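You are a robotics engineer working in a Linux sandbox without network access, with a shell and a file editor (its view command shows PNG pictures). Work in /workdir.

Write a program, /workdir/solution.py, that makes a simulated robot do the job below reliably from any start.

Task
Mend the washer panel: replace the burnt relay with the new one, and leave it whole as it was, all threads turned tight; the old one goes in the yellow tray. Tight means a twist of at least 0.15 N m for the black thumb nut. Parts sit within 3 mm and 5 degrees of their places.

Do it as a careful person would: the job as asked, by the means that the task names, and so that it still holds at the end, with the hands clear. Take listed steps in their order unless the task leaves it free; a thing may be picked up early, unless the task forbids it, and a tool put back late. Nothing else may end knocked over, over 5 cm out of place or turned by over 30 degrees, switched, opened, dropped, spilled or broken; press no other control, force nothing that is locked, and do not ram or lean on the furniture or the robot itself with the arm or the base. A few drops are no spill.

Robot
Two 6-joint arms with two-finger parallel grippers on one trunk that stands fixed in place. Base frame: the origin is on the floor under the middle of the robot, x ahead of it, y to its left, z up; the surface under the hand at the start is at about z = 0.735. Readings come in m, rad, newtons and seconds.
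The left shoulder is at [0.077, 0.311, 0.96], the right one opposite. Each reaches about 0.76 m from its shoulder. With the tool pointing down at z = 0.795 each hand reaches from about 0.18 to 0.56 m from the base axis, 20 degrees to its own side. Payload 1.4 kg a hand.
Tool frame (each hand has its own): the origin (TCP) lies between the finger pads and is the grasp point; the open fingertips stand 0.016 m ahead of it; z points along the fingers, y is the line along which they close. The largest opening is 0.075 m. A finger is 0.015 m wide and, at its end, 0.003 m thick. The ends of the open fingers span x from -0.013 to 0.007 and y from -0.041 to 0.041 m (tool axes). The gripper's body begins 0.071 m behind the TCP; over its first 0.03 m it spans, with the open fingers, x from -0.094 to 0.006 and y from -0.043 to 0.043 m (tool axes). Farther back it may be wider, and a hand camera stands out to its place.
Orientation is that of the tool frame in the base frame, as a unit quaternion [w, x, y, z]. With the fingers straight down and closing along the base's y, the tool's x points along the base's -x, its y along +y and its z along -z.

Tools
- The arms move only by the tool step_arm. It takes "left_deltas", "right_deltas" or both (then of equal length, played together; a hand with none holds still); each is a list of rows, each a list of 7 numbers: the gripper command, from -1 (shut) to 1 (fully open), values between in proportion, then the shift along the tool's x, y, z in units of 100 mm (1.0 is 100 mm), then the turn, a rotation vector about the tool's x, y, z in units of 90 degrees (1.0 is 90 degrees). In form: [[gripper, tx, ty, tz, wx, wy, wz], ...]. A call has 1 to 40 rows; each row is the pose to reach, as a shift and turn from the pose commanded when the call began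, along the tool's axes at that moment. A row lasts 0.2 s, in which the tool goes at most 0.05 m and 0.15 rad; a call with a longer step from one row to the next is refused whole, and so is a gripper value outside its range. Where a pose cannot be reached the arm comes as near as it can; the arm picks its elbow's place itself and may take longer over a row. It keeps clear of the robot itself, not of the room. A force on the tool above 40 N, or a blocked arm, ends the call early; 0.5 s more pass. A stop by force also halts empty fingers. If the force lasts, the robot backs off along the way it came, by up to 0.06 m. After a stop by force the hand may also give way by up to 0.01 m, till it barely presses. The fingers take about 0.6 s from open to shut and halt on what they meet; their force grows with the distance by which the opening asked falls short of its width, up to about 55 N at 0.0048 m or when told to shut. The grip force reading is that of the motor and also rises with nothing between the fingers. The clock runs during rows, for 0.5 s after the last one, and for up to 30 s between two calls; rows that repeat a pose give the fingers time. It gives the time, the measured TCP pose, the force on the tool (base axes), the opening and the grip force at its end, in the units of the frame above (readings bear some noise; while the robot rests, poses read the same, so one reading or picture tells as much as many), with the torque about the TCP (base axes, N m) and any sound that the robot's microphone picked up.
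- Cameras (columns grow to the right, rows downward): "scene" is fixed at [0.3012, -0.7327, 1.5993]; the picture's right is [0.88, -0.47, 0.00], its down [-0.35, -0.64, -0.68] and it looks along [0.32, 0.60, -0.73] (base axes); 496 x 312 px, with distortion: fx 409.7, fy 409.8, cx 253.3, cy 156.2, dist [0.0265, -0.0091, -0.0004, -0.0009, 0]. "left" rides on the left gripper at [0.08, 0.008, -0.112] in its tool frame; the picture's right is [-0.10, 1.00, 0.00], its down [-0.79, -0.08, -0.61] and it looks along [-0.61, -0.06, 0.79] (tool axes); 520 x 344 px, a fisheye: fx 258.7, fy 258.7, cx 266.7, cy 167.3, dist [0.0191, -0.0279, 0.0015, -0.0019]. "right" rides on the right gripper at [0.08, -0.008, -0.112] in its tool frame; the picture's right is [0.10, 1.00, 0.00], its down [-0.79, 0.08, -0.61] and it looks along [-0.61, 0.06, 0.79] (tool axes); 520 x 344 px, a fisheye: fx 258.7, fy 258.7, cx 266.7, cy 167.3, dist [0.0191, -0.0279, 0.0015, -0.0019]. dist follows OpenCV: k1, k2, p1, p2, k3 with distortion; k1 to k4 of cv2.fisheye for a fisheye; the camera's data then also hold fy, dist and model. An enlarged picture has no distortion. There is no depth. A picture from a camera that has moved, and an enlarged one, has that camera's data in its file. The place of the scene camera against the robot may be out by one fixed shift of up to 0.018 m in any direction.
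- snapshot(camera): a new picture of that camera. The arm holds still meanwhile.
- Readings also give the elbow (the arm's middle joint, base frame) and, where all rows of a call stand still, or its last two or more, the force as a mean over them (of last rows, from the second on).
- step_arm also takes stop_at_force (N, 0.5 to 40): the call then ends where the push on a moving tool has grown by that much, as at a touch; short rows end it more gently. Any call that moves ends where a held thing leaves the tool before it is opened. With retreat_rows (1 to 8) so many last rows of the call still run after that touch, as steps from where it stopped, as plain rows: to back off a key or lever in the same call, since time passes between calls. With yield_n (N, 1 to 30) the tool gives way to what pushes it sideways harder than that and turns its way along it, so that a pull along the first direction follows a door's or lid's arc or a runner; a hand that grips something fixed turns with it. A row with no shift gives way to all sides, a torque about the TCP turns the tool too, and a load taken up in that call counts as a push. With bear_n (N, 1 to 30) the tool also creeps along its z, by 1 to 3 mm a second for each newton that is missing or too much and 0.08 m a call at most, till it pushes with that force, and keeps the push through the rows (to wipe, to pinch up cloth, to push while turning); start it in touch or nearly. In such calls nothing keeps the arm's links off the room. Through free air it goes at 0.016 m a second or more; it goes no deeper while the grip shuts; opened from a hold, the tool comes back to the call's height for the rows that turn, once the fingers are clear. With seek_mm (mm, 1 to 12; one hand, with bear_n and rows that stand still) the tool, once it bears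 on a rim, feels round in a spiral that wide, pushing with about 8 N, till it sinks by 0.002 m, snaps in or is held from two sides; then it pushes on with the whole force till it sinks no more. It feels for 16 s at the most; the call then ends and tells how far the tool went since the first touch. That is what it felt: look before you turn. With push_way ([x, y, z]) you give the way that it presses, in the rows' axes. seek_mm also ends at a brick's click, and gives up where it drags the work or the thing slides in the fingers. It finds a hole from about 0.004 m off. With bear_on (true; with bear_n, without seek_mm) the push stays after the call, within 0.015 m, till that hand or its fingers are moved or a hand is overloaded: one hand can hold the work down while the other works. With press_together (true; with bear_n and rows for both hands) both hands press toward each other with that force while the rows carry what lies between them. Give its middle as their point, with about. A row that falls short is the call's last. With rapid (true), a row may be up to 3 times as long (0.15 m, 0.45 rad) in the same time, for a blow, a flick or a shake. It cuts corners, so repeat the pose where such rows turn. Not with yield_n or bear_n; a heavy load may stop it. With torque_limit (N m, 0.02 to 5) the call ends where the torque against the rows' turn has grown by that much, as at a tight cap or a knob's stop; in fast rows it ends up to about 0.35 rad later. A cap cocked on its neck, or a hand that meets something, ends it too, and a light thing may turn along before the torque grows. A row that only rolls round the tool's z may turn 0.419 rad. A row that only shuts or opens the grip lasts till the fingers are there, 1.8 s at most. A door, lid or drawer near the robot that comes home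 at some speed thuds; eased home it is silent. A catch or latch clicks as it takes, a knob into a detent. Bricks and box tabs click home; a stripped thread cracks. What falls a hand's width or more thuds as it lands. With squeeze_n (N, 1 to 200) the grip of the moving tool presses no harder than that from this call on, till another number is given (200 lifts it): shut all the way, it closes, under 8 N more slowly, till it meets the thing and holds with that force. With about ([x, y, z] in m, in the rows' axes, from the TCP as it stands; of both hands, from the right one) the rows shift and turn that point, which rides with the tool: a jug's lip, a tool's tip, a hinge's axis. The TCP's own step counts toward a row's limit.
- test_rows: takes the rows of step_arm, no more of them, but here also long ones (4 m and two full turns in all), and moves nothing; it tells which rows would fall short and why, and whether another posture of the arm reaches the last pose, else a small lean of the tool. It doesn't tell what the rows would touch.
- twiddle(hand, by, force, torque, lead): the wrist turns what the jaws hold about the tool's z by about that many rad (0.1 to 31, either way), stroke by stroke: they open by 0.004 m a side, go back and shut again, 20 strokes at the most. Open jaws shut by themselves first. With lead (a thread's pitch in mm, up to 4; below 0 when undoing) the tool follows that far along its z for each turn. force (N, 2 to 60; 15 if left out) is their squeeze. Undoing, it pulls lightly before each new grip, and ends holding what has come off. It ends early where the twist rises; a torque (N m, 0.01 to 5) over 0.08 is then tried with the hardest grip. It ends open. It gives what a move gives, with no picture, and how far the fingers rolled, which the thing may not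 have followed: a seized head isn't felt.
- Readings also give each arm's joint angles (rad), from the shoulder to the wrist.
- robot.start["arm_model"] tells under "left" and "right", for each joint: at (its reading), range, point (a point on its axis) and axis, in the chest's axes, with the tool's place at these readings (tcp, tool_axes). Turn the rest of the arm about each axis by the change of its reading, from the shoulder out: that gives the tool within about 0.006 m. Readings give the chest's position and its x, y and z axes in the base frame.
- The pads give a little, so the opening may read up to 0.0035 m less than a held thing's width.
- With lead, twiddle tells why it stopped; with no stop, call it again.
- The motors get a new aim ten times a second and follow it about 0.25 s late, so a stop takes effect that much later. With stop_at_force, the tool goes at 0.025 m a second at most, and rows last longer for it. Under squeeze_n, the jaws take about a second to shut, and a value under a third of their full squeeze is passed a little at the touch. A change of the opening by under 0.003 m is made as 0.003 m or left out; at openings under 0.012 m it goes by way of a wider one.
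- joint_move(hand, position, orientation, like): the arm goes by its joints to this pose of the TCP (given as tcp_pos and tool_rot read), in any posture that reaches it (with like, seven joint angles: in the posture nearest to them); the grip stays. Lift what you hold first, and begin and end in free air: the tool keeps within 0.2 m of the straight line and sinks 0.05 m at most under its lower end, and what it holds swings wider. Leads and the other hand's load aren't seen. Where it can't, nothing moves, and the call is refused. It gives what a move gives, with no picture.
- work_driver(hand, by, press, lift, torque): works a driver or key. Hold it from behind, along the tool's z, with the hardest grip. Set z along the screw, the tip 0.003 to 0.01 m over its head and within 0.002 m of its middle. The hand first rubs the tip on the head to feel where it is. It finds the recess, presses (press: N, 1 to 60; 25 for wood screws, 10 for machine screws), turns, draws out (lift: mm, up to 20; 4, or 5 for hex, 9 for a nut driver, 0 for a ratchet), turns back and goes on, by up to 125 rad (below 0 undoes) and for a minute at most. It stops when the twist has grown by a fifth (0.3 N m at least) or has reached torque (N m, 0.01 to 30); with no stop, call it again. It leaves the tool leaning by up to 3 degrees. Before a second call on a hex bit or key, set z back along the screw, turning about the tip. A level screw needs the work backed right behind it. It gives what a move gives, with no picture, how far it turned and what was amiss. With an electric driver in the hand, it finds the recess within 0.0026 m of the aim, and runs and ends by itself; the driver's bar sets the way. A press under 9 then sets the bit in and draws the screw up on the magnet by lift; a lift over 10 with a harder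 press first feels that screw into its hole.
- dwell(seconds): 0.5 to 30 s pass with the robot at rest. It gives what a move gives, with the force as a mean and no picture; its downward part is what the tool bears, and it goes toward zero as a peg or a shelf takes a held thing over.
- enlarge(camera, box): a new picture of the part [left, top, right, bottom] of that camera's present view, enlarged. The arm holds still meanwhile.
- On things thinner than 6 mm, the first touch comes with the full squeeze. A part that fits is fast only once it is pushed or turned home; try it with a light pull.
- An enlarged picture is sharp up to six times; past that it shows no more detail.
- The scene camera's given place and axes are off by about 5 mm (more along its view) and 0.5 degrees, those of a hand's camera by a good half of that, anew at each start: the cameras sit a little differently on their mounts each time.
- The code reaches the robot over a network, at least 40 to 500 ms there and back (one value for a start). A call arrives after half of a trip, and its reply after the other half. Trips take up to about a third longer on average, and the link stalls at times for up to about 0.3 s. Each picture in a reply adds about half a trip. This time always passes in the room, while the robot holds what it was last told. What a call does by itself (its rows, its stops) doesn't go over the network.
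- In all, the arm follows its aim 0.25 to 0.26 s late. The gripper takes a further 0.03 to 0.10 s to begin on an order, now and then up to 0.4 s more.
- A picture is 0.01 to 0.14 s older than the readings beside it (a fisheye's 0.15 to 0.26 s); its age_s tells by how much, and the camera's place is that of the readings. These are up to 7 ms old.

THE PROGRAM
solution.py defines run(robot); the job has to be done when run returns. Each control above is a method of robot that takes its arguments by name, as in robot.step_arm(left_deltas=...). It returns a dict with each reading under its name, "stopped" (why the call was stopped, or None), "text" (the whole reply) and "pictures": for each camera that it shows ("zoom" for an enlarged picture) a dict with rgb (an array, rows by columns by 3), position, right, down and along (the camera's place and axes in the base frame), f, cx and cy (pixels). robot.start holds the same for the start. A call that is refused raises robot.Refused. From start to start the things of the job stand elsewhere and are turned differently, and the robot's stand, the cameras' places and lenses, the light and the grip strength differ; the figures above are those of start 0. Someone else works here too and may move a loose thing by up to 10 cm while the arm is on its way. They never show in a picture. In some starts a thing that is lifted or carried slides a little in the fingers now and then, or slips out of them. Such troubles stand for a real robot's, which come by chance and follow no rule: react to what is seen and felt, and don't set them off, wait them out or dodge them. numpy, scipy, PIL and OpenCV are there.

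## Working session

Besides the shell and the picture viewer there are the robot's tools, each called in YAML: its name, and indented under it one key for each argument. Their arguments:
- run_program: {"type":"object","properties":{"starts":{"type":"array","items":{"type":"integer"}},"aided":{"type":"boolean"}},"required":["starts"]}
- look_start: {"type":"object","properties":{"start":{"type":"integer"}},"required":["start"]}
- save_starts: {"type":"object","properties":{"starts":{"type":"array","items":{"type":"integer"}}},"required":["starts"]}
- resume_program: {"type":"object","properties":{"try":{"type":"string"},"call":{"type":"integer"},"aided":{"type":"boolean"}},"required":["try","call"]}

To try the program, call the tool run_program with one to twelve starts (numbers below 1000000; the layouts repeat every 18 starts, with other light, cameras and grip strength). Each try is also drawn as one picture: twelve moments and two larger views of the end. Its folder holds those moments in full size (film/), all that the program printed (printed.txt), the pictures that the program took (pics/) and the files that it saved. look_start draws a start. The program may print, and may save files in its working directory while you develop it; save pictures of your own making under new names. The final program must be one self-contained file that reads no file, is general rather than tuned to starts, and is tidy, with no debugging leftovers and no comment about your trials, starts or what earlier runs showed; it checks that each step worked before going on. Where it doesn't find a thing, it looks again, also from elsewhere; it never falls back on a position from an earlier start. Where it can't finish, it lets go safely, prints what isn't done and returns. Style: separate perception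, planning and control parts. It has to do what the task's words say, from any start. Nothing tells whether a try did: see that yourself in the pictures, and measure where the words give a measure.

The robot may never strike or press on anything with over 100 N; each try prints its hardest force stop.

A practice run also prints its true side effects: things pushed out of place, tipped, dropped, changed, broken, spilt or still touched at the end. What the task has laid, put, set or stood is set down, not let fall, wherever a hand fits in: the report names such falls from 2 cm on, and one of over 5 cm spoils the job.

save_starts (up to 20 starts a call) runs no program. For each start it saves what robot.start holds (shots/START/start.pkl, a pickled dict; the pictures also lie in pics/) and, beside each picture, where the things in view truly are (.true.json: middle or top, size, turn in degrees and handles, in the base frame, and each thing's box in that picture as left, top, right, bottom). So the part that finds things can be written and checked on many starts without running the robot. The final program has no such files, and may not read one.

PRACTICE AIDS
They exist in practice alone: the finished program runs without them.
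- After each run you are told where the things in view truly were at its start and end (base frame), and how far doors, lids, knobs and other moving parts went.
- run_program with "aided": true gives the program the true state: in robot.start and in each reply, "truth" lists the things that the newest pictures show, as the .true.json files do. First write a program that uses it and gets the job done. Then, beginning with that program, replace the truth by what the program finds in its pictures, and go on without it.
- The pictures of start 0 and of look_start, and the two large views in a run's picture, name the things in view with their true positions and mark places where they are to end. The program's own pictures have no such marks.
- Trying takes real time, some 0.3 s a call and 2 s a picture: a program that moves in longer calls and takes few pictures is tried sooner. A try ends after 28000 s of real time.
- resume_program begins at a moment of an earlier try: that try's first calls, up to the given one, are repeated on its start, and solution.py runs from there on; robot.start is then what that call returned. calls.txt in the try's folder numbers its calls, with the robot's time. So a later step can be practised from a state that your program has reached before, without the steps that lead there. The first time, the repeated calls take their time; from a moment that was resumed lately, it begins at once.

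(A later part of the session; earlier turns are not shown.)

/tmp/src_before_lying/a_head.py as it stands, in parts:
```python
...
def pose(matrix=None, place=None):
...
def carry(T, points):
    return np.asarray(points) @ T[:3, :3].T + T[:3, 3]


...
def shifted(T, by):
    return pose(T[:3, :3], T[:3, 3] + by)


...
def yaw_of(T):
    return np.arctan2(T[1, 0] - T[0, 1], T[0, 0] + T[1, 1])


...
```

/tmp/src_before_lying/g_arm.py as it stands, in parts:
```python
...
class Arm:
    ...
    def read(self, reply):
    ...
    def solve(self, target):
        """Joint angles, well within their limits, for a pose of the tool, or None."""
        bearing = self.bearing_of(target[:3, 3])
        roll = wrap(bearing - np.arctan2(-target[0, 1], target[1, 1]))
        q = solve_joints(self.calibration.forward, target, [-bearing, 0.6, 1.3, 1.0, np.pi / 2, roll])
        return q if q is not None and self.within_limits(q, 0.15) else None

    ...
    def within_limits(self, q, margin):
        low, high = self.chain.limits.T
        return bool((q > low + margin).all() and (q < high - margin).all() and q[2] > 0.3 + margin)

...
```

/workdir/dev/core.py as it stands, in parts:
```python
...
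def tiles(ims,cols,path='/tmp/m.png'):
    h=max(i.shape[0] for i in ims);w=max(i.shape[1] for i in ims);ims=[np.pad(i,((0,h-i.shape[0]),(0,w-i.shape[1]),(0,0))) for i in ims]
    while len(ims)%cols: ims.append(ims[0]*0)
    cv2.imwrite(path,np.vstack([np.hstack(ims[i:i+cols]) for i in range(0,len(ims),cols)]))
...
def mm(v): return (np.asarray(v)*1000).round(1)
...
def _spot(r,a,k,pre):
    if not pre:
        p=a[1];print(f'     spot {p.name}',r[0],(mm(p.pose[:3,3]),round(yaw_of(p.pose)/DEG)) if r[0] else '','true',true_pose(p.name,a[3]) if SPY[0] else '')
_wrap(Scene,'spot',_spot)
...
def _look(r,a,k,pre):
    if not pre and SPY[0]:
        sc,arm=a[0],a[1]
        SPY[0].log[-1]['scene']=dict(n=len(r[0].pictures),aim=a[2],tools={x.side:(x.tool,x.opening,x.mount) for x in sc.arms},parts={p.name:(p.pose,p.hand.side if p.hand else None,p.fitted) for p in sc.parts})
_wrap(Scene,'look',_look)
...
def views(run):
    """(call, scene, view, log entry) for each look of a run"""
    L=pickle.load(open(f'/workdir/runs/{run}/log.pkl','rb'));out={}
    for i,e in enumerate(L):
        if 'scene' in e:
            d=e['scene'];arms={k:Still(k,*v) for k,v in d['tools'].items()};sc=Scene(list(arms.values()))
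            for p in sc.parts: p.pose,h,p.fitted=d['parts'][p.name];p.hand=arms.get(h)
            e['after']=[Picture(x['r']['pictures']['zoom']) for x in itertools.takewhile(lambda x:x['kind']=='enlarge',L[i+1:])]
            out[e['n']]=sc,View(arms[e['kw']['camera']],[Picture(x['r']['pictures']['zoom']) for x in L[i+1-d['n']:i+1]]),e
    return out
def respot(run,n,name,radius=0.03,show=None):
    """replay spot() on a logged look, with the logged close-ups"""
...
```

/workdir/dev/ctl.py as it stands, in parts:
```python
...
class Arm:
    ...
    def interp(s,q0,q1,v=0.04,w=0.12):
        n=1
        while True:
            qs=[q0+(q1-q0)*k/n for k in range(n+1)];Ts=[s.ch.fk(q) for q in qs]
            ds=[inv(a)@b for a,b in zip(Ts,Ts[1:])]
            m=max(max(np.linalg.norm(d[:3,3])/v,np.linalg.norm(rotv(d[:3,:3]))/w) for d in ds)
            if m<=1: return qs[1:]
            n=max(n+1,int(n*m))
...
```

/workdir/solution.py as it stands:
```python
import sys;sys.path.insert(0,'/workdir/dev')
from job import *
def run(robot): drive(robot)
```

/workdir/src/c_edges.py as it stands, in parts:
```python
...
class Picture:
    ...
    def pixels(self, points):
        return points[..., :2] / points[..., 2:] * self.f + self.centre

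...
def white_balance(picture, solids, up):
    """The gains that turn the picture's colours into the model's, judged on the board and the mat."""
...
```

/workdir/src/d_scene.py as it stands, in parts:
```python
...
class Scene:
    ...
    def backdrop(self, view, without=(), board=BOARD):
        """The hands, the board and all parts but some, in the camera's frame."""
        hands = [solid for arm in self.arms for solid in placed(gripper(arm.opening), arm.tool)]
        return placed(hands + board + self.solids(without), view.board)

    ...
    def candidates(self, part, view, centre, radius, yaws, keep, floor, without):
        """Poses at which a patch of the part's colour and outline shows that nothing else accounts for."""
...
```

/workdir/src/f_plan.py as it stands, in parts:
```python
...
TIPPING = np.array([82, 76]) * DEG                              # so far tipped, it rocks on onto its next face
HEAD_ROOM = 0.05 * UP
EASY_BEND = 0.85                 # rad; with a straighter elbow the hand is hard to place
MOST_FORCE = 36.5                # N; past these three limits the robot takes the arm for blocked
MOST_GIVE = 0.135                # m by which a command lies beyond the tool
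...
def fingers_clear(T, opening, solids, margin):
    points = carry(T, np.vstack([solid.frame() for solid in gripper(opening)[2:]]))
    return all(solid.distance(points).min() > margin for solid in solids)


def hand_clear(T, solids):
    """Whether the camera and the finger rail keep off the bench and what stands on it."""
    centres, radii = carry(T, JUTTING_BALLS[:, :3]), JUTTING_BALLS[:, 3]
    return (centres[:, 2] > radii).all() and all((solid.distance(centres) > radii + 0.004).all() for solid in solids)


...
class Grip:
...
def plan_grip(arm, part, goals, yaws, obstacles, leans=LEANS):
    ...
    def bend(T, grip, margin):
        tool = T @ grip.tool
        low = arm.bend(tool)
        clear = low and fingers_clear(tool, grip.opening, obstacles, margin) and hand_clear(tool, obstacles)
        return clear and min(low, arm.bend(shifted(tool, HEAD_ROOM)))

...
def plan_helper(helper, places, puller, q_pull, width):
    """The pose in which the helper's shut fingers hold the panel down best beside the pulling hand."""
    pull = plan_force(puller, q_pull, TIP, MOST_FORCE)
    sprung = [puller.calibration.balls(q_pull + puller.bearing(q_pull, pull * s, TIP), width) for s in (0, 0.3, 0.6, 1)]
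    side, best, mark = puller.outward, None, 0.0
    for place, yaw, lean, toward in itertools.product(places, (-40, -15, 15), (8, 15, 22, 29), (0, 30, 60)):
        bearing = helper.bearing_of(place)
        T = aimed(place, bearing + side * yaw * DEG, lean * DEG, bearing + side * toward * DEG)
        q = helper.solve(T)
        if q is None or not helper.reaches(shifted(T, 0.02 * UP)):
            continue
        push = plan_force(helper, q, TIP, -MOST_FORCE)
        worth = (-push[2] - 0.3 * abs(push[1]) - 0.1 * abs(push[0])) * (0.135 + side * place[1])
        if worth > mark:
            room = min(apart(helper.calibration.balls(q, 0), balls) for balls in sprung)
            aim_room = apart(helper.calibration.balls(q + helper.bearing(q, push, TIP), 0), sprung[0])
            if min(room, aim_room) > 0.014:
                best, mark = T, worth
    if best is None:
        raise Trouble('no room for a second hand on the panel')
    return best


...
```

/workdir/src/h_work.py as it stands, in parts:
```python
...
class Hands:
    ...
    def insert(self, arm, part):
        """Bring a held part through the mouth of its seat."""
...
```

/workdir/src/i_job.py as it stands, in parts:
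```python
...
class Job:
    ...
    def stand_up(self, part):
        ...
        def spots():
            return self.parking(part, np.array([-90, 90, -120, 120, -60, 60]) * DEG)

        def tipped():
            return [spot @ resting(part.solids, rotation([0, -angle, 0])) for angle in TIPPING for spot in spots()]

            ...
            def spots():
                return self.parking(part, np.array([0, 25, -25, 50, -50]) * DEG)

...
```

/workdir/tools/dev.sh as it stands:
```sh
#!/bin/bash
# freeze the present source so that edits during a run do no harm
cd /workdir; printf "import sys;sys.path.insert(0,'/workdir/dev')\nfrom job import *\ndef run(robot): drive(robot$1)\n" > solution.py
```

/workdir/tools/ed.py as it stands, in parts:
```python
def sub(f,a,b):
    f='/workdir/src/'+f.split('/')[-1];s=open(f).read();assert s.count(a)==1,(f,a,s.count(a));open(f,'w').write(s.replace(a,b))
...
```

```bash
cd /workdir; cat > /tmp/e.py <<'E'
import sys;sys.path.insert(0,'/workdir/tools')
from ed import *
sub('g_arm.py','''        return q if q is not None and self.within_limits(q, 0.15) else None''','''        return q if q is not None and self.within_limits(q, 0.15) and q[2] < MOST_BEND else None''')
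sub('f_plan.py','''MOST_FORCE = 36.5''','''MOST_BEND = 2.5                  # rad; with the elbow folded farther the hand comes near the robot itself
MOST_FORCE = 36.5''')
sub('f_plan.py','''        low = arm.bend(tool)
        clear = low and fingers_clear(tool, grip.opening, obstacles, margin) and hand_clear(tool, obstacles)
        return clear and min(low, arm.bend(shifted(tool, HEAD_ROOM)))''','''        low = hand_clear(tool, obstacles) and arm.bend(tool)
        return low and fingers_clear(tool, grip.opening, obstacles, margin) and min(low, arm.bend(shifted(tool, HEAD_ROOM)))''')
sub('f_plan.py','''            if min(room, aim_room) > 0.014:
                best, mark = T, worth
''','''            worth *= np.interp(min(room, aim_room), [0.007, 0.0139, 0.014], [0, 0.6, 1])
            if worth > mark:
                best, mark = T, worth
''')
sub('i_job.py','for angle in TIPPING for spot in spots()]','for angle in TIPPING for spot in spots()[:30]]')
E
python3 /tmp/e.py; python3 /tmp/p2.py | cut -c1-110; sed -i "s/b=\[t for t in things if t\['name'\]=='panel kit board'\]\[0\]/b=([t for t in things if t['name']=='panel kit board']+[dict(centre=[.48,-.015],yaw=-90)])[0]/" /tmp/p.py;  python3 /tmp/p.py
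```

```text
11 [-98. 293.   0.] [[-148.0, 173.0], [-88.0, 118.0], [2.0, 175.0], [-88.0, 88.0], [2.0, 178.0], [-118.0, 118.
  yaw 163 3.2s
        take l lean 15 q[  3.  34. 114.  17.  86. -13.]
        down [-125.  210.    0.] yaw 90 tilt 0 q[ 16.  35. 112.  29.  76. -73.] cam z [ 89.6 109.4 109.4]
        take l lean 45 q[  1.  37. 116.  25.  45. -88.]
        down [-125.   217.7    9.1] yaw 90 tilt 82 q[ 36.  62.  78.  63. 119. -48.] cam z [138.9  20.3  20.3]
  yaw 108 3.2s
        take l lean 15 q[  3.  36. 109.  29.  76. -69.]
        down [-125.  210.    0.] yaw 90 tilt 0 q[ 16.  35. 112.  29.  76. -73.] cam z [ 89.6 109.4 109.4]
        take l lean 45 q[  1.  37. 116.  25.  45. -88.]
        down [-125.   217.7    9.1] yaw 90 tilt 82 q[ 36.  62.  78.  63. 119. -48.] cam z [138.9  20.3  20.3]
  yaw -72 3.2s
        take l lean 15 q[  3.  36. 109.  29.  76. -69.]
        down [-125.  210.    0.] yaw -90 tilt 0 q[ 16.  35. 112.  29.  76. -73.] cam z [ 89.6 109.4 109.4]
        take l lean -37 q[ 36.  63.  78.  63. 119. -48.]
        down [-125.   202.3    9.1] yaw -90 tilt 82 q[  1.  37. 116.  26.  45. -88.] cam z [ 22.2 126.9 126.9]
  yaw -17 2.9s
        take l lean 15 q[  3.  34. 114.  17.  86. -13.]
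        down [-125.  210.    0.] yaw -90 tilt 0 q[ 16.  35. 112.  29.  76. -73.] cam z [ 89.6 109.4 109.4]
        take l lean -37 q[ 36.  63.  78.  63. 119. -48.]
        down [-125.   202.3    9.1] yaw -90 tilt 82 q[  1.  37. 116.  26.  45. -88.] cam z [ 22.2 126.9 126.9]
  yaw 45 3.1s
        take l lean 15 q[  4.  35. 112.  23. 101.  48.]
        down [-125.  210.    0.] yaw -90 tilt 0 q[ 16.  35. 112.  29.  76. -73.] cam z [ 89.6 109.4 109.4]
        take l lean -37 q[ 36.  63.  78.  63. 119. -48.]
        down [-125.   202.3    9.1] yaw -90 tilt 82 q[  1.  37. 116.  26.  45. -88.] cam z [ 22.2 126.9 126.9]
  yaw -120 0.3s
        take l lean 45 q[ 18.  35. 121.  12. 134.  74.]
        down [-125.   217.7    9.1] yaw 90 tilt 82 q[ 36.  62.  78.  63. 119. -48.] cam z [138.9  20.3  20.3]
17 [-113.  260.    0.] [[-148.0, 173.0], [-88.0, 118.0], [2.0, 175.0], [-88.0, 88.0], [2.0, 178.0], [-118.0, 1
  yaw 163 2.7s
        take l lean 15 q[ 10.  25. 130.  10.  88.  -7.]
        down [-125.  210.    0.] yaw 90 tilt 0 q[ 19.  27. 126.  22.  76. -71.] cam z [ 89.6 109.4 109.4]
        take l lean 45 q[  1.  31. 130.  18.  45. -88.]
        down [-125.   217.7    9.1] yaw 90 tilt 82 q[ 40.  56.  92.  58. 117. -43.] cam z [138.9  20.3  20.3]
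  yaw 108 0.3s
        take l lean 45 q[ -8.  27. 137.   6.  46. -76.]
        down [-125.   217.7    9.1] yaw 90 tilt 82 q[ 40.  56.  92.  58. 117. -43.] cam z [138.9  20.3  20.3]
  yaw -72 3.1s
        take l lean 15 q[  9.  26. 127.  19.  77. -62.]
        down [-125.  210.    0.] yaw -90 tilt 0 q[ 19.  27. 126.  22.  76. -71.] cam z [ 89.6 109.4 109.4]
        take l lean -37 q[ 40.  56.  92.  57. 117. -43.]
        down [-125.   202.3    9.1] yaw -90 tilt 82 q[  1.  30. 130.  19.  45. -88.] cam z [ 22.2 126.9 126.9]
  yaw -17 3.1s
        take l lean 15 q[ 10.  25. 130.  10.  88.  -7.]
        down [-125.  210.    0.] yaw -90 tilt 0 q[ 19.  27. 126.  22.  76. -71.] cam z [ 89.6 109.4 109.4]
        take l lean -37 q[ 40.  56.  92.  57. 117. -43.]
        down [-125.   202.3    9.1] yaw -90 tilt 82 q[  1.  30. 130.  19.  45. -88.] cam z [ 22.2 126.9 126.9]
  yaw 45 0.4s
        take l lean -37 q[-7. 62. 80. 68. 68. 32.]
        down [-125.   202.3    9.1] yaw -90 tilt 82 q[  1.  30. 130.  19.  45. -88.] cam z [ 22.2 126.9 126.9]
  yaw -120 0.4s
        take l lean 45 q[ 28.  30. 130.  18. 135.  88.]
        down [-125.   217.7    9.1] yaw 90 tilt 82 q[ 40.  56.  92.  58. 117. -43.] cam z [138.9  20.3  20.3]
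0 [ 0.53  -0.015] 75/15/1.00 | 75/20/0.94 | knob r 15/0.97 | right r 15/1.17 | left  l 15/1.07 | fasci r 30/0.90/0 | hood l 15/0.92 | burnt l 15/0.91 0.9s
1 [0.53  0.085] 62/30/0.93 | 75/15/1.17 | knob r 25/0.93 | right r 20/1.00 | left  l 15/1.31 | fasci l 20/0.97/0 | hood l 15/1.27 | burnt l 15/1.27 0.9s
2 [ 0.48  -0.065] 75/15/1.49 | 75/15/1.11 | knob r 15/1.49 | right r 15/1.61 | left  l 15/1.27 | fasci r 15/1.23/0 | hood l 15/1.08 | burnt l 15/1.08 0.7s
3 [ 0.53  -0.015] 75/15/1.00 | 75/20/0.94 | knob r 15/0.97 | right r 15/1.17 | left  l 15/1.07 | fasci r 30/0.89/0 | hood l 15/0.91 | burnt l 15/0.91 0.8s
4 [0.48  0.085] 75/15/1.02 | 75/15/1.52 | knob r 20/1.10 | right r 15/1.18 | left  l 15/1.63 | fasci l 15/1.30/0 | hood l 15/1.59 | burnt l 15/1.59 0.8s
5 [ 0.53  -0.065] 75/15/1.13 | 62/25/0.93 | knob r 15/1.15 | right r 15/1.28 | left  l 20/1.09 | fasci r 25/0.99/0 | hood l 25/1.06 | burnt l 25/1.06 0.8s
6 [ 0.48  -0.065] 75/15/1.49 | 75/15/1.12 | knob r 15/1.49 | right r 15/1.61 | left  l 15/1.27 | fasci r 15/1.23/0 | hood l 15/1.09 | burnt l 15/1.08 0.7s
7 [ 0.48  -0.065] 75/15/1.49 | 75/15/1.11 | knob r 15/1.49 | right r 15/1.61 | left  l 15/1.27 | fasci r 15/1.23/0 | hood l 15/1.08 | burnt l 15/1.08 0.7s
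8 [0.48  0.035] 75/15/1.24 | 75/15/1.43 | knob r 15/1.15 | right r 15/1.37 | left  l 15/1.55 | fasci l 15/1.11/0 | hood l 15/1.48 | burnt l 15/1.47 0.8s
9 [ 0.48  -0.015] 75/15/1.39 | 75/15/1.30 | knob r 15/1.35 | right r 15/1.51 | left  l 15/1.43 | fasci r 15/1.01/0 | hood l 15/1.31 | burnt l 15/1.31 0.7s
10 [0.53  0.085] 62/30/0.93 | 75/15/1.17 | knob r 25/0.93 | right r 20/1.00 | left  l 15/1.31 | fasci l 20/0.97/0 | hood l 15/1.27 | burnt l 15/1.27 0.9s
11 [ 0.53  -0.015] 75/15/1.00 | 75/20/0.94 | knob r 15/0.97 | right r 15/1.17 | left  l 15/1.07 | fasci r 30/0.89/0 | hood l 15/0.92 | burnt l 15/0.91 0.9s
12 [ 0.48  -0.015] 75/15/1.39 | 75/15/1.30 | knob r 15/1.35 | right r 15/1.51 | left  l 15/1.43 | fasci r 15/1.01/0 | hood l 15/1.31 | burnt l 15/1.31 0.7s
13 [ 0.53  -0.015] 75/15/1.00 | 75/20/0.94 | knob r 15/0.97 | right r 15/1.17 | left  l 15/1.07 | fasci r 30/0.89/0 | hood l 15/0.91 | burnt l 15/0.91 0.9s
14 [0.48  0.035] 75/15/1.24 | 75/15/1.44 | knob r 15/1.16 | right r 15/1.37 | left  l 15/1.55 | fasci l 15/1.11/0 | hood l 15/1.48 | burnt l 15/1.47 0.7s
15 [ 0.48  -0.065] 75/15/1.49 | 75/15/1.12 | knob r 15/1.49 | right r 15/1.61 | left  l 15/1.27 | fasci r 15/1.23/0 | hood l 15/1.09 | burnt l 15/1.09 0.6s
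16 [0.48  0.035] 75/15/1.24 | 75/15/1.44 | knob r 15/1.16 | right r 15/1.37 | left  l 15/1.55 | fasci l 15/1.11/0 | hood l 15/1.48 | burnt l 15/1.47 0.7s
17 [ 0.48  -0.015] 75/15/1.39 | 75/15/1.30 | knob r 15/1.35 | right r 15/1.51 | left  l 15/1.43 | fasci r 15/1.01/0 | hood l 15/1.31 | burnt l 15/1.31 0.7s
```

```bash
cd /workdir; bash tools/dev.sh ",last=1"; cat solution.py
```

```text
import sys;sys.path.insert(0,'/workdir/dev')
from job import *
def run(robot): drive(robot,last=1)
```

run_program:
  starts: [11,17,47,53]
  aided: true

```text
start 11: the program ran to its end; ended at 133 s after 69 calls; force stops 0; side effects: none; picture: runs/039_start11/film.png
truly, at the start (base frame, m): white fascia middle [0.53, -0.015, 0.768], turned -90.0 degrees; new relay middle [0.432, 0.278, 0.743], turned -107.0 degrees; black thumb nut middle [0.53, 0.107, 0.787], turned -90.0 degrees; black thumb nut middle [0.53, -0.137, 0.787], turned -90.0 degrees; programme knob middle [0.53, -0.081, 0.789], turned -90.0 degrees; scrap top [0.546, -0.233, 0.748], turned -74.0 degrees; control panel housing middle [0.53, -0.015, 0.768], turned -90.0 degrees; panel kit board middle [0.53, -0.015, 0.743], turned -90.0 degrees; yellow towel middle [0.559, -0.487, 0.759], its own corners [[0.577, -0.403, 0.738], [0.633, -0.493, 0.74], [0.591, -0.637, 0.748], [0.582, -0.422, 0.775]], 24% lying open; yellow tray middle [0.546, -0.233, 0.755], turned -74.0 degrees
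truly, at the end (base frame, m): white fascia middle [0.53, -0.015, 0.768], turned -90.0 degrees; new relay middle [0.409, 0.196, 0.743], turned 180.0 degrees; black thumb nut middle [0.53, 0.107, 0.787], turned -90.0 degrees; black thumb nut middle [0.53, -0.137, 0.787], turned -90.0 degrees; programme knob middle [0.53, -0.081, 0.789], turned -90.0 degrees; scrap top [0.546, -0.233, 0.748], turned -74.0 degrees; yellow tray middle [0.546, -0.233, 0.755], turned -74.0 degrees; yellow towel middle [0.559, -0.487, 0.759], its own corners [[0.577, -0.403, 0.738], [0.633, -0.493, 0.74], [0.591, -0.637, 0.748], [0.582, -0.422, 0.775]], 24% lying open; control panel housing middle [0.53, -0.015, 0.768], turned -90.0 degrees; panel kit board middle [0.53, -0.015, 0.743], turned -90.0 degrees; blue t-shirt middle [0.576, 0.467, 0.781], its own corners (two of the hem, then the upper outer ends) [[0.619, 0.565, 0.737], [0.6, 0.533, 0.736], [0.536, 0.564, 0.766], [0.55, 0.563, 0.739]], the middle of its top edge [0.555, 0.408, 0.814], 12% lying open
DONE step 1 []

start 17: the program ran to its end; ended at 85 s after 41 calls; force stops 0; side effects: none; picture: runs/039_start17/film.png
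truly, at the start (base frame, m): white fascia middle [0.48, -0.015, 0.768], turned -90.0 degrees; new relay middle [0.367, 0.245, 0.743], turned 18.0 degrees; black thumb nut middle [0.48, 0.107, 0.787], turned -90.0 degrees; black thumb nut middle [0.48, -0.137, 0.787], turned -90.0 degrees; programme knob middle [0.48, -0.081, 0.789], turned -90.0 degrees; scrap top [0.48, -0.27, 0.748], turned -90.0 degrees; yellow towel middle [0.509, -0.487, 0.759], its own corners [[0.527, -0.403, 0.738], [0.583, -0.493, 0.74], [0.541, -0.637, 0.748], [0.532, -0.422, 0.775]], 24% lying open; blue t-shirt middle [0.526, 0.467, 0.781], its own corners (two of the hem, then the upper outer ends) [[0.569, 0.565, 0.737], [0.55, 0.533, 0.736], [0.486, 0.564, 0.766], [0.5, 0.563, 0.739]], the middle of its top edge [0.505, 0.408, 0.814], 12% lying open; yellow tray middle [0.48, -0.27, 0.755], turned -90.0 degrees; insulating tape middle [0.6, -0.74, 0.969], turned 0.0 degrees
truly, at the end (base frame, m): white fascia middle [0.48, -0.015, 0.768], turned -90.0 degrees; new relay middle [0.359, 0.191, 0.743], turned -1.0 degrees; black thumb nut middle [0.48, 0.107, 0.787], turned -90.0 degrees; black thumb nut middle [0.48, -0.137, 0.787], turned -90.0 degrees; programme knob middle [0.48, -0.081, 0.789], turned -90.0 degrees; scrap top [0.48, -0.27, 0.748], turned -90.0 degrees; yellow tray middle [0.48, -0.27, 0.755], turned -90.0 degrees; control panel housing middle [0.48, -0.015, 0.768], turned -90.0 degrees; panel kit board middle [0.48, -0.015, 0.743], turned -90.0 degrees; yellow towel middle [0.509, -0.487, 0.759], its own corners [[0.527, -0.403, 0.738], [0.583, -0.493, 0.74], [0.541, -0.637, 0.748], [0.532, -0.422, 0.775]], 24% lying open; blue t-shirt middle [0.526,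 0.467, 0.781], its own corners (two of the hem, then the upper outer ends) [[0.569, 0.565, 0.737], [0.55, 0.533, 0.736], [0.486, 0.564, 0.766], [0.5, 0.563, 0.739]], the middle of its top edge [0.505, 0.408, 0.814], 12% lying open; control panel leaflet middle [0.706, -0.248, 0.868], turned -86.0 degrees
DONE step 1 []

start 47: the program ran to its end; ended at 140 s after 62 calls; force stops 0; side effects: none; picture: runs/039_start47/film.png
truly, at the start (base frame, m): white fascia middle [0.53, -0.015, 0.768], turned -90.0 degrees; new relay middle [0.432, 0.278, 0.743], turned -107.0 degrees; black thumb nut middle [0.53, 0.107, 0.787], turned -90.0 degrees; black thumb nut middle [0.53, -0.137, 0.787], turned -90.0 degrees; programme knob middle [0.53, -0.081, 0.789], turned -90.0 degrees; scrap top [0.546, -0.233, 0.748], turned -74.0 degrees; control panel housing middle [0.53, -0.015, 0.768], turned -90.0 degrees; panel kit board middle [0.53, -0.015, 0.743], turned -90.0 degrees; yellow tray middle [0.546, -0.233, 0.755], turned -74.0 degrees
truly, at the end (base frame, m): white fascia middle [0.53, -0.015, 0.768], turned -90.0 degrees; new relay middle [0.406, 0.197, 0.743], turned 178.0 degrees; black thumb nut middle [0.53, 0.107, 0.787], turned -90.0 degrees; black thumb nut middle [0.53, -0.137, 0.787], turned -90.0 degrees; programme knob middle [0.53, -0.081, 0.789], turned -90.0 degrees; scrap top [0.546, -0.233, 0.748], turned -74.0 degrees; control panel housing middle [0.53, -0.015, 0.768], turned -90.0 degrees; panel kit board middle [0.53, -0.015, 0.743], turned -90.0 degrees; yellow tray middle [0.546, -0.233, 0.755], turned -74.0 degrees; blue t-shirt middle [0.576, 0.467, 0.781], its own corners (two of the hem, then the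 upper outer ends) [[0.619, 0.565, 0.737], [0.6, 0.533, 0.736], [0.536, 0.564, 0.766], [0.55, 0.563, 0.739]], the middle of its top edge [0.555, 0.408, 0.814], 12% lying open; yellow towel middle [0.559, -0.487, 0.759], its own corners [[0.577, -0.403, 0.738], [0.633, -0.493, 0.74], [0.591, -0.637, 0.748], [0.582, -0.422, 0.775]], 24% lying open
DONE step 1 []

start 53: the program ran to its end; ended at 83 s after 44 calls; force stops 0; side effects: none; picture: runs/039_start53/film.png
truly, at the start (base frame, m): white fascia middle [0.48, -0.015, 0.768], turned -90.0 degrees; new relay middle [0.367, 0.245, 0.743], turned 18.0 degrees; black thumb nut middle [0.48, 0.107, 0.787], turned -90.0 degrees; black thumb nut middle [0.48, -0.137, 0.787], turned -90.0 degrees; programme knob middle [0.48, -0.081, 0.789], turned -90.0 degrees; scrap top [0.48, -0.27, 0.748], turned -90.0 degrees; blue t-shirt middle [0.526, 0.467, 0.781], its own corners (two of the hem, then the upper outer ends) [[0.569, 0.565, 0.737], [0.55, 0.533, 0.736], [0.486, 0.564, 0.766], [0.5, 0.563, 0.739]], the middle of its top edge [0.505, 0.408, 0.814], 12% lying open; yellow tray middle [0.48, -0.27, 0.755], turned -90.0 degrees; control panel housing middle [0.48, -0.015, 0.768], turned -90.0 degrees; panel kit board middle [0.48, -0.015, 0.743], turned -90.0 degrees
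truly, at the end (base frame, m): white fascia middle [0.48, -0.015, 0.768], turned -90.0 degrees; new relay middle [0.358, 0.194, 0.743], turned -1.0 degrees; black thumb nut middle [0.48, 0.107, 0.787], turned -90.0 degrees; black thumb nut middle [0.48, -0.137, 0.787], turned -90.0 degrees; programme knob middle [0.48, -0.081, 0.789], turned -90.0 degrees; scrap top [0.48, -0.27, 0.748], turned -90.0 degrees; yellow tray middle [0.48, -0.27, 0.755], turned -90.0 degrees; yellow towel middle [0.509, -0.487, 0.759], its own corners [[0.527, -0.403, 0.738], [0.583, -0.493, 0.74], [0.541, -0.637, 0.748], [0.532, -0.422, 0.775]], 24% lying open; control panel housing middle [0.48, -0.015, 0.768], turned -90.0 degrees; panel kit board middle [0.48, -0.015, 0.743], turned -90.0 degrees; blue t-shirt middle [0.526, 0.467, 0.781], its own corners (two of the hem, then the upper outer ends) [[0.569, 0.565, 0.737], [0.55, 0.533, 0.736], [0.486, 0.564, 0.766], [0.5, 0.563, 0.739]], the middle of its top edge [0.505, 0.408, 0.814], 12% lying open; control panel leaflet middle [0.706, -0.248, 0.868], turned -86.0 degrees
DONE step 1 []
```

```bash
cd /workdir; for s in 11 17 47 53; do echo == $s; cut -c1-200 runs/039_start$s/dev.txt | tail -n +6; done
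```

```text
== 11
  [13] look r n=201 s=0.97 [-5.7 -1.1  0.8  6.4  0.3 -2.1] 
     spot tray True (array([  17.1, -217.9,    8.4]), 16) true ([16.0, -218.0, 9.0], 16.0, 0)
  [18] look l n=324 s=0.94 [15.2 -2.2  2.6 -5.   1.4  3.1] 
     spot new relay False  true ([-98.0, 293.0, -0.0], -17.0, 90)
  [25] look l n=202 s=0.98 [-0.   3.9 -0.1  0.4  0.1  2.3] 
     spot new relay True (array([-99.7, 292.6,   0.7]), 162) true ([-98.0, 293.0, -0.0], -17.0, 90)
== checkpoint 1 call 26 t=49.5
###### 1 stand the new relay on its pins
  [29] look l n=119 s=0.93 [-0.5  0.2  0.5 -5.9 -0.5  3.3] 
     spot new relay True (array([-100.7,  292.9,    2.1]), 163) true ([-98.0, 293.0, -0.0], -17.0, 90)
     trim True 2 [2.  0.5 2. ] -> [0.7 0.5 1.5] [-2. -4.  6.]
 [34] close new relay True o 0.02 [-100.8  292.7    2.1] ([-98.0, 293.0, -0.0], -18.0, 90)
 [39] let_go new relay  o 0.036 [-127.9  212.9    0. ] ([-127.0, 215.0, -0.0], -90.0, 90)
  [42] look l n=226 s=0.98 [-0.6  0.5 -0.  -0.1 -0.3 -1.8] 
     spot new relay True (array([-127.7,  215.5,    0. ]), 90) true ([-127.0, 215.0, -0.0], -90.0, 90)
  [48] look l n=230 s=0.94 [ 0.7  0.5 -0.  -2.6  0.3  3.4] 
     spot new relay True (array([-127.7,  214.8,    0. ]), 91) true ([-127.0, 215.0, -0.0], -90.0, 90)
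     trim True 2 [1.9 0.2 2.1] -> [ 1.1  0.2 -0.5] [-5. -7.  3.]
 [53] close new relay True o 0.02 [-128.7  214.8    0. ] ([-128.0, 215.0, -0.0], -91.0, 90)
 [58] let_go new relay  o 0.036 [-123.2  216.5    9.1] ([-121.0, 211.0, -0.0], -90.0, 0)
  [61] look l n=241 s=0.98 [-0.3  0.6  0.2  0.6 -1.   1.5] 
     spot new relay False  true ([-121.0, 211.0, -0.0], -90.0, 0)
  [68] look l n=74 s=0.93 LOST 
     spot new relay True (array([-122.4,  208.6,   -0. ]), -90) true ([-121.0, 211.0, -0.0], -90.0, 0)
== checkpoint 2 call 69 t=131.5
DONE
== 17
  [13] look r n=202 s=0.99 [ 0.1 -0.1  2.   8.1  0.1 -1.9] 
     spot tray True (array([   0.4, -255.3,    9.1]), 0) true ([0.0, -255.0, 9.0], 0.0, 0)
  [18] look l n=330 s=0.96 [ 3.4 -0.9  1.7 -2.9  2.4  4.3] 
     spot new relay True (array([-113.9,  261.7,    0. ]), 107) true ([-113.0, 260.0, -0.0], 108.0, 90)
== checkpoint 1 call 19 t=39.7
###### 1 stand the new relay on its pins
  [22] look l n=205 s=0.92 [ 1.9 -0.5 -1.8 -8.5  1.1  5.5] 
     spot new relay True (array([-114.9,  263.4,    1.9]), 108) true ([-113.0, 260.0, -0.0], 108.0, 90)
     trim False 2 [4.1 0.7 1.9] -> [1.2 0.6 0.2] [-1. -2.  2.]
     trim True 2 [3.5 0.8 1.6] -> [-0.9  0.7 -0.5] [-3.  6.  4.]
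 [30] close new relay True o 0.0201 [-114.2  263.6    1.9] ([-111.0, 260.0, -0.0], 108.0, 90)
 [35] let_go new relay  o 0.036 [-123.6  215.8    9.1] ([-121.0, 206.0, -0.0], 89.0, 0)
  [38] look l n=260 s=0.98 [-0.4 -0.1 -0.2  1.3 -3.2  1.1] 
     spot new relay True (array([-121.1,  205.2,    0. ]), 89) true ([-121.0, 206.0, -0.0], 89.0, 0)
== checkpoint 2 call 41 t=82.8
DONE
== 47
  [13] look r n=197 s=0.95 [-5.  -1.8  0.7  5.1  0.3 -3.7] 
     spot tray True (array([  17. , -218. ,    8.3]), 16) true ([16.0, -218.0, 9.0], 16.0, 0)
  [18] look l n=315 s=0.95 [14.7 -2.   2.4 -4.5  0.   2.5] 
     spot new relay False  true ([-98.0, 293.0, -0.0], -17.0, 90)
  [25] look l n=229 s=0.98 [-0.7  3.8  0.7 -1.3 -1.2  3.7] 
     spot new relay True (array([-100.3,  292.9,    0.7]), 163) true ([-98.0, 293.0, -0.0], -17.0, 90)
== checkpoint 1 call 26 t=57.7
###### 1 stand the new relay on its pins
  [29] look l n=140 s=0.93 [ 0.4  0.8  0.3 -4.4 -0.1  2.8] 
     spot new relay True (array([-101. ,  293.2,    1.9]), 163) true ([-98.0, 293.0, -0.0], -17.0, 90)
     trim True 3 [2.7 0.3 1.8] -> [1.  0.1 1.2] [-0. -3. -1.]
 [35] close new relay True o 0.0201 [-101.1  292.8    1.9] ([-98.0, 293.0, -0.0], -17.0, 90)
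 [40] let_go new relay  o 0.036 [-128.7  212.     0. ] ([-127.0, 214.0, -0.0], -90.0, 90)
  [43] look l n=259 s=0.98 [-0.6  0.5  0.  -0.4 -0.3  0.1] 
     spot new relay True (array([-127.4,  214. ,   -0. ]), 91) true ([-127.0, 214.0, -0.0], -90.0, 90)
  [48] look l n=241 s=0.96 [ 1.   0.4 -0.4  4.   1.1 -0.6] 
     spot new relay True (array([-127.5,  215.4,    1. ]), 91) true ([-127.0, 214.0, -0.0], -90.0, 90)
     trim True 1 [ 1.8 -1.   1.7] -> [-0.6 -0.9 -0. ] [-2.  2. -0.]
 [52] close new relay True o 0.0198 [-127.   215.4    1. ] ([-127.0, 214.0, -0.0], -90.0, 90)
 [57] let_go new relay  o 0.0356 [-126.6  218.2    9.1] ([-124.0, 212.0, -0.0], -92.0, 0)
  [60] look l n=268 s=0.99 [-0.3  0.4 -0.  -0.2 -0.3  0.7] 
     spot new relay True (array([-124.6,  211.4,    0.1]), -92) true ([-124.0, 212.0, -0.0], -92.0, 0)
== checkpoint 2 call 62 t=138.1
DONE
== 53
  [13] look r n=205 s=0.98 [-3.6 -0.6  1.7  7.7 -0.7 -3.8] 
     spot tray True (array([   0.6, -255.3,    8.8]), 0) true ([0.0, -255.0, 9.0], 0.0, 0)
  [18] look l n=320 s=0.95 [ 3.4 -0.7  1.1 -2.8  3.4  0.8] 
     spot new relay True (array([-113.9,  261.4,    0. ]), 108) true ([-113.0, 260.0, -0.0], 108.0, 90)
== checkpoint 1 call 19 t=38.1
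###### 1 stand the new relay on its pins
  [22] look l n=204 s=0.91 [ 2.5  0.3 -2.3  8.5 -5.2  4.7] 
     spot new relay True (array([-114.6,  263.3,    1.7]), 108) true ([-113.0, 260.0, -0.0], 108.0, 90)
     trim True 2 [3.3 0.1 1.3] -> [-1.  -0.5 -0.4] [-1.  2. -1.]
 [28] close new relay True o 0.0202 [-113.4  263.7    1.7] ([-111.0, 260.0, -0.0], 107.0, 90)
 [33] let_go new relay  o 0.0361 [-124.9  216.9    9.1] ([-122.0, 209.0, -0.0], 89.0, 0)
  [36] look l n=258 s=0.98 [-0.8 -0.3 -0.7 -1.2  2.6  0.4] 
     spot new relay False  true ([-122.0, 209.0, -0.0], 89.0, 0)
  [43] look l n=70 s=0.92 LOST 
     spot new relay True (array([-122.6,  206.7,    0. ]), 89) true ([-122.0, 209.0, -0.0], 89.0, 0)
== checkpoint 2 call 44 t=82.6
DONE
```

View /workdir/runs/039_start17/film.png

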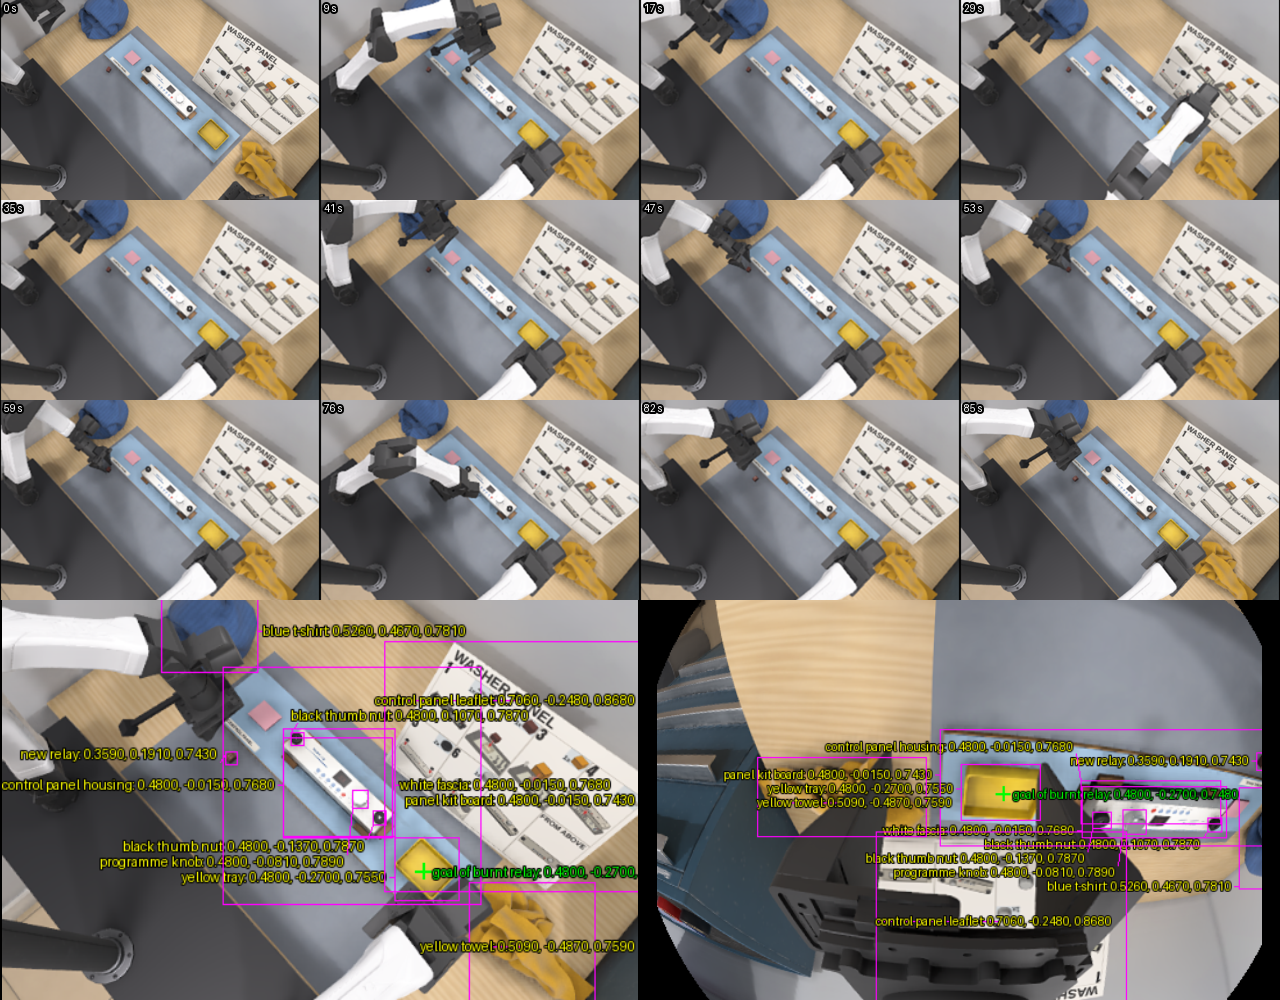

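```bash
cd /workdir; python3 - <<'E'
import re
s=open('dev/core.py').read()
s=s.replace("parts={p.name:(p.pose,p.hand.side if p.hand else None,p.fitted) for p in sc.parts})","parts={p.name:(p.pose,p.hand.side if p.hand else None,p.fitted) for p in sc.parts},rest=sc.new_relay.rest)")
s=s.replace("            e['after']=[","            sc.new_relay.lay(d.get('rest',STANDING))\n            e['after']=[")
s=s.replace("(mm(p.pose[:3,3]),round(yaw_of(p.pose)/DEG)) if r[0] else ''","(mm(p.pose[:3,3]),round(yaw_of(p.pose)/DEG),*(() if p.standing else ('LYING',))) if r[0] else ''")
open('dev/core.py','w').write(s)
E
cat > /tmp/a.py <<'E'
import sys;sys.path.insert(0,'/workdir/dev')
from core import *
ims=[]
for run,n,k in(('039_start11',61,1),('039_start53',36,1),('039_start11',18,0),('039_start47',18,0)):
    V=views(run);V[n][0].new_relay.lay(RELAY_RESTS[k])
    ims+=(respot(V,n,'new relay',0.13)+[np.zeros((5,5,3),np.uint8)]*3)[:3]
tiles(ims,6)
E
python3 /tmp/a.py
```

```text
61 new relay cand [ 19.  356.3   0. ] 0 closeup -> [ 33.2 342.3  -0. ] -96 3 0.05 False [1.32 1.37 1.4 ]
61 new relay cand [-37.4 100.7   0. ] 0 closeup -> [-37.2 102.1   9. ] -25 8 0.11 True [1.32 1.37 1.4 ]
61 new relay cand [-37.4 118.7   0. ] 175 closeup -> [-34.1 120.4   9. ] -178 27 0.46 True [1.32 1.37 1.4 ]
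36 new relay cand [ 18.5 356.7   0. ] 0 closeup -> [ 34.2 344.    0. ] -90 2 0.03 False [1.47 1.49 1.61]
36 new relay cand [-36.7  99.9   0. ] 5 closeup -> [-38.9 105.1   8.9] -4 23 0.32 True [1.47 1.49 1.61]
36 new relay cand [ -4.3 356.7   0. ] 0 closeup -> [ 10.4 342.8  -0. ] -91 1 0.01 False [1.47 1.49 1.61]
18 new relay cand [-102.6  292.6    9. ] -20 wide -> [-94.7 296.3  -0. ] -90 6 0.33 True [1.24 1.29 1.33]
18 new relay cand [-106.2  353.8    9. ] -10 wide -> [-91.2 360.6   0. ] 0 1 0.03 True [1.24 1.29 1.33]
18 new relay cand [-41.4 111.4   9. ] 0 closeup -> [-40.4 114.   17. ] -15 12 0.1 True [1.24 1.29 1.33]
18 new relay cand [-102.6  291.4    9. ] -15 wide -> [-94.3 294.7  -0. ] -80 7 0.35 True [1.29 1.3  1.38]
18 new relay cand [-40.2 111.4   9. ] 0 closeup -> [-38.8 113.2  17. ] -10 16 0.13 True [1.29 1.3  1.38]
18 new relay cand [  1.8 147.4   9. ] -90 closeup -> [  3.6 144.5   9. ] -90 49 0.43 True [1.29 1.3  1.38]
```

View /tmp/m.png

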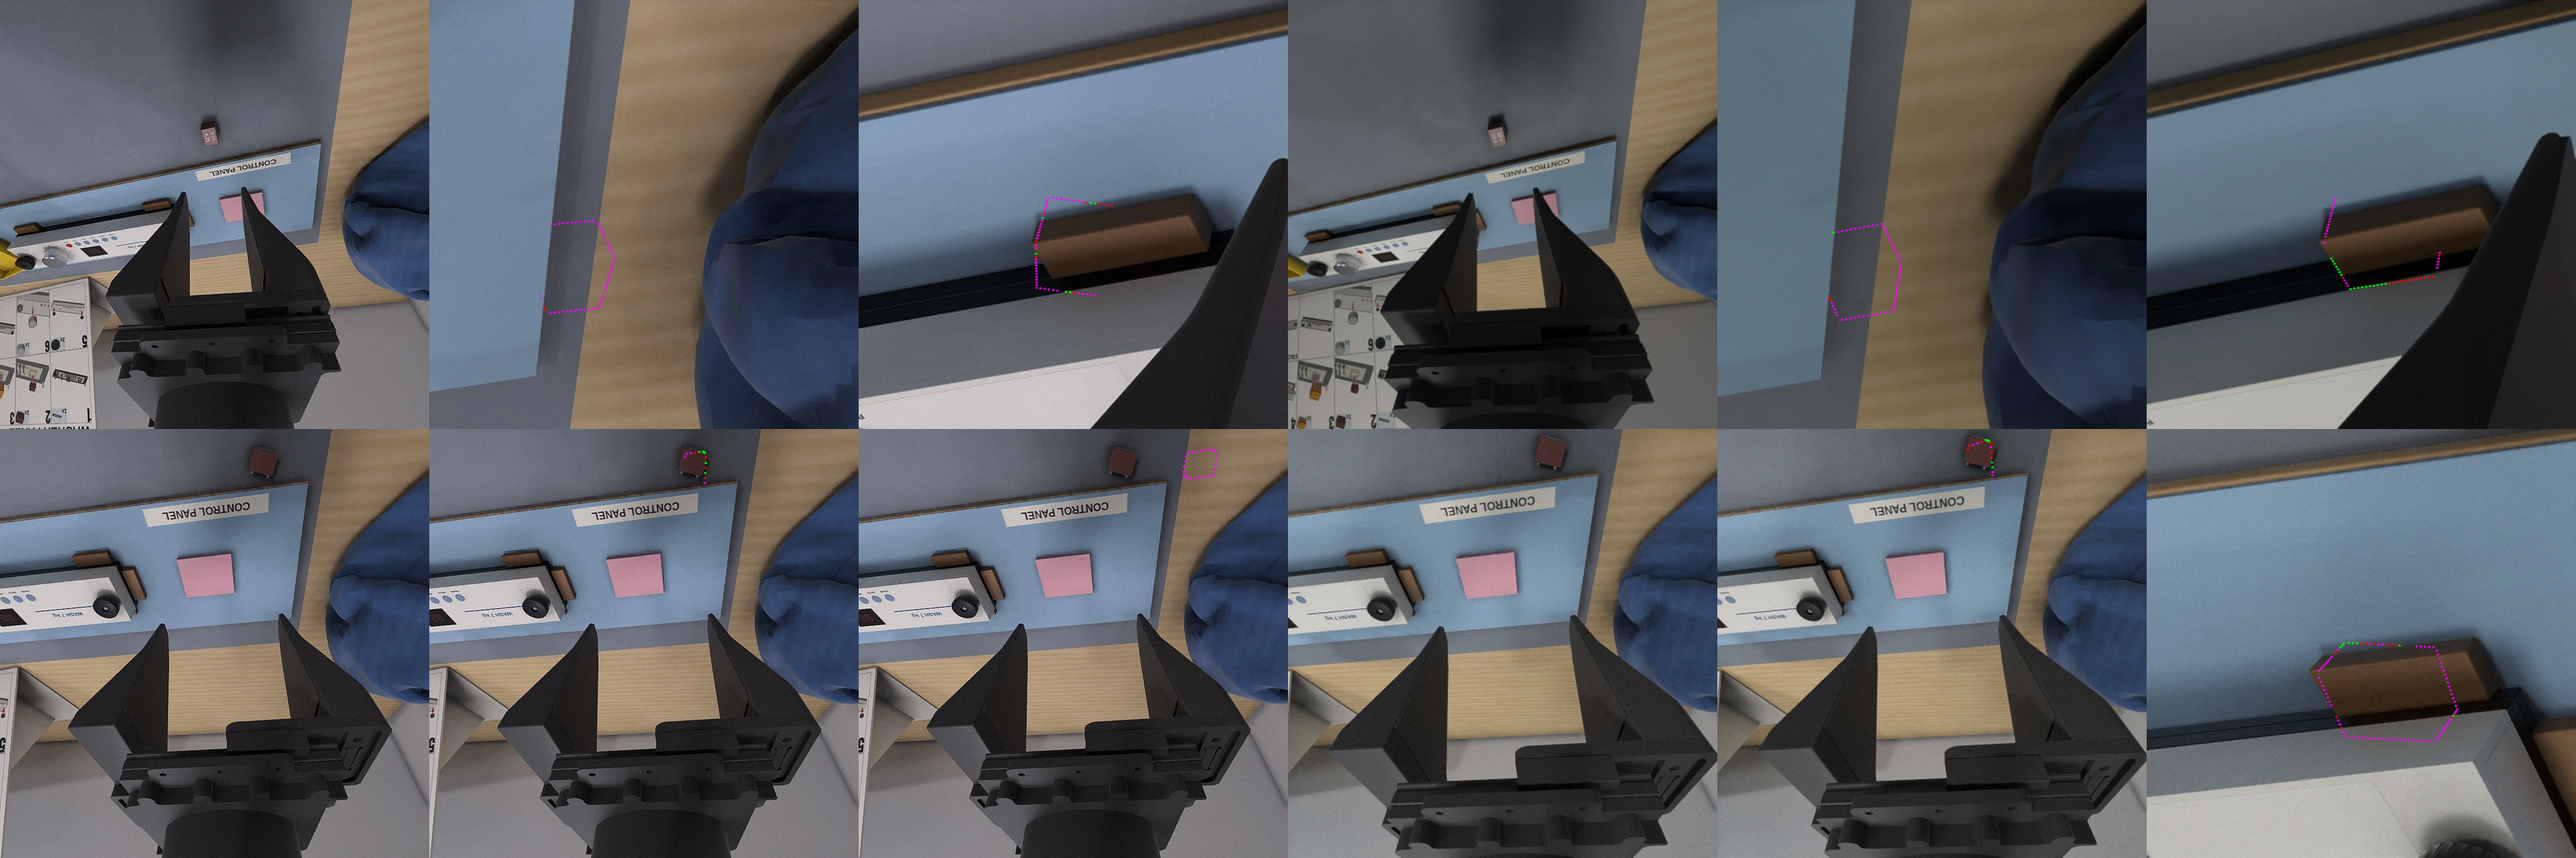

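```bash
cd /workdir; cat > /tmp/a.py <<'E'
import sys;sys.path.insert(0,'/workdir/dev')
import core
from core import *
ims=[]
op=core.peaks;ob=core.blobs
def pk(score,keep):
    r=op(score,8);c=np.array(score.shape)/2
    print([(round(float(score[x]),2),int(np.linalg.norm(np.array(x)-c)*1.2)) for x in r]);return r[:keep]
def bl(score,f,y):
    ims.append(cv2.resize((score[::-1,::-1]*255).astype(np.uint8),(500,500),interpolation=cv2.INTER_NEAREST)[...,None].repeat(3,2));return ob(score,f,y)
core.peaks=pk;core.blobs=bl
for run,n,k in(('039_start11',61,1),('039_start53',36,1),('039_start17',38,1),('039_start47',60,1)):
    V=views(run);sc,v,e=V[n];p=sc.new_relay;p.lay(RELAY_RESTS[k])
    sc.candidates(p,v,e['scene']['aim'],0.15,np.arange(-90,90,5)*DEG,4,0,[p])
    uv=v.pictures[0].pixels(carry(v.board,[-.122,.209,.017])).astype(int)
    print(v.pictures[0].rgb[uv[1]-5:uv[1]+5,uv[0]-5:uv[0]+5].mean((0,1))*white_balance(v.pictures[0],sc.backdrop(v),v.up))
tiles(ims,4)
E
python3 /tmp/a.py
```

```text
[(0.42, 197), (0.33, 143), (0.32, 130), (0.29, 183), (0.28, 7), (0.2, 150), (0.18, 155), (0.18, 158)]
[189.6875 169.2472 176.2687]
[(0.41, 197), (0.31, 145), (0.29, 183), (0.29, 132), (0.27, 153), (0.25, 170), (0.25, 10), (0.2, 150)]
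[201.8824 183.3629 189.3103]
[(0.4, 196), (0.3, 9), (0.3, 183), (0.25, 144), (0.25, 151), (0.25, 130), (0.19, 158), (0.17, 154)]
[171.9136 151.4681 157.124 ]
[(0.44, 197), (0.37, 6), (0.3, 183), (0.3, 148), (0.3, 133), (0.25, 170), (0.19, 156), (0.18, 156)]
[174.3727 151.1272 155.255 ]
```

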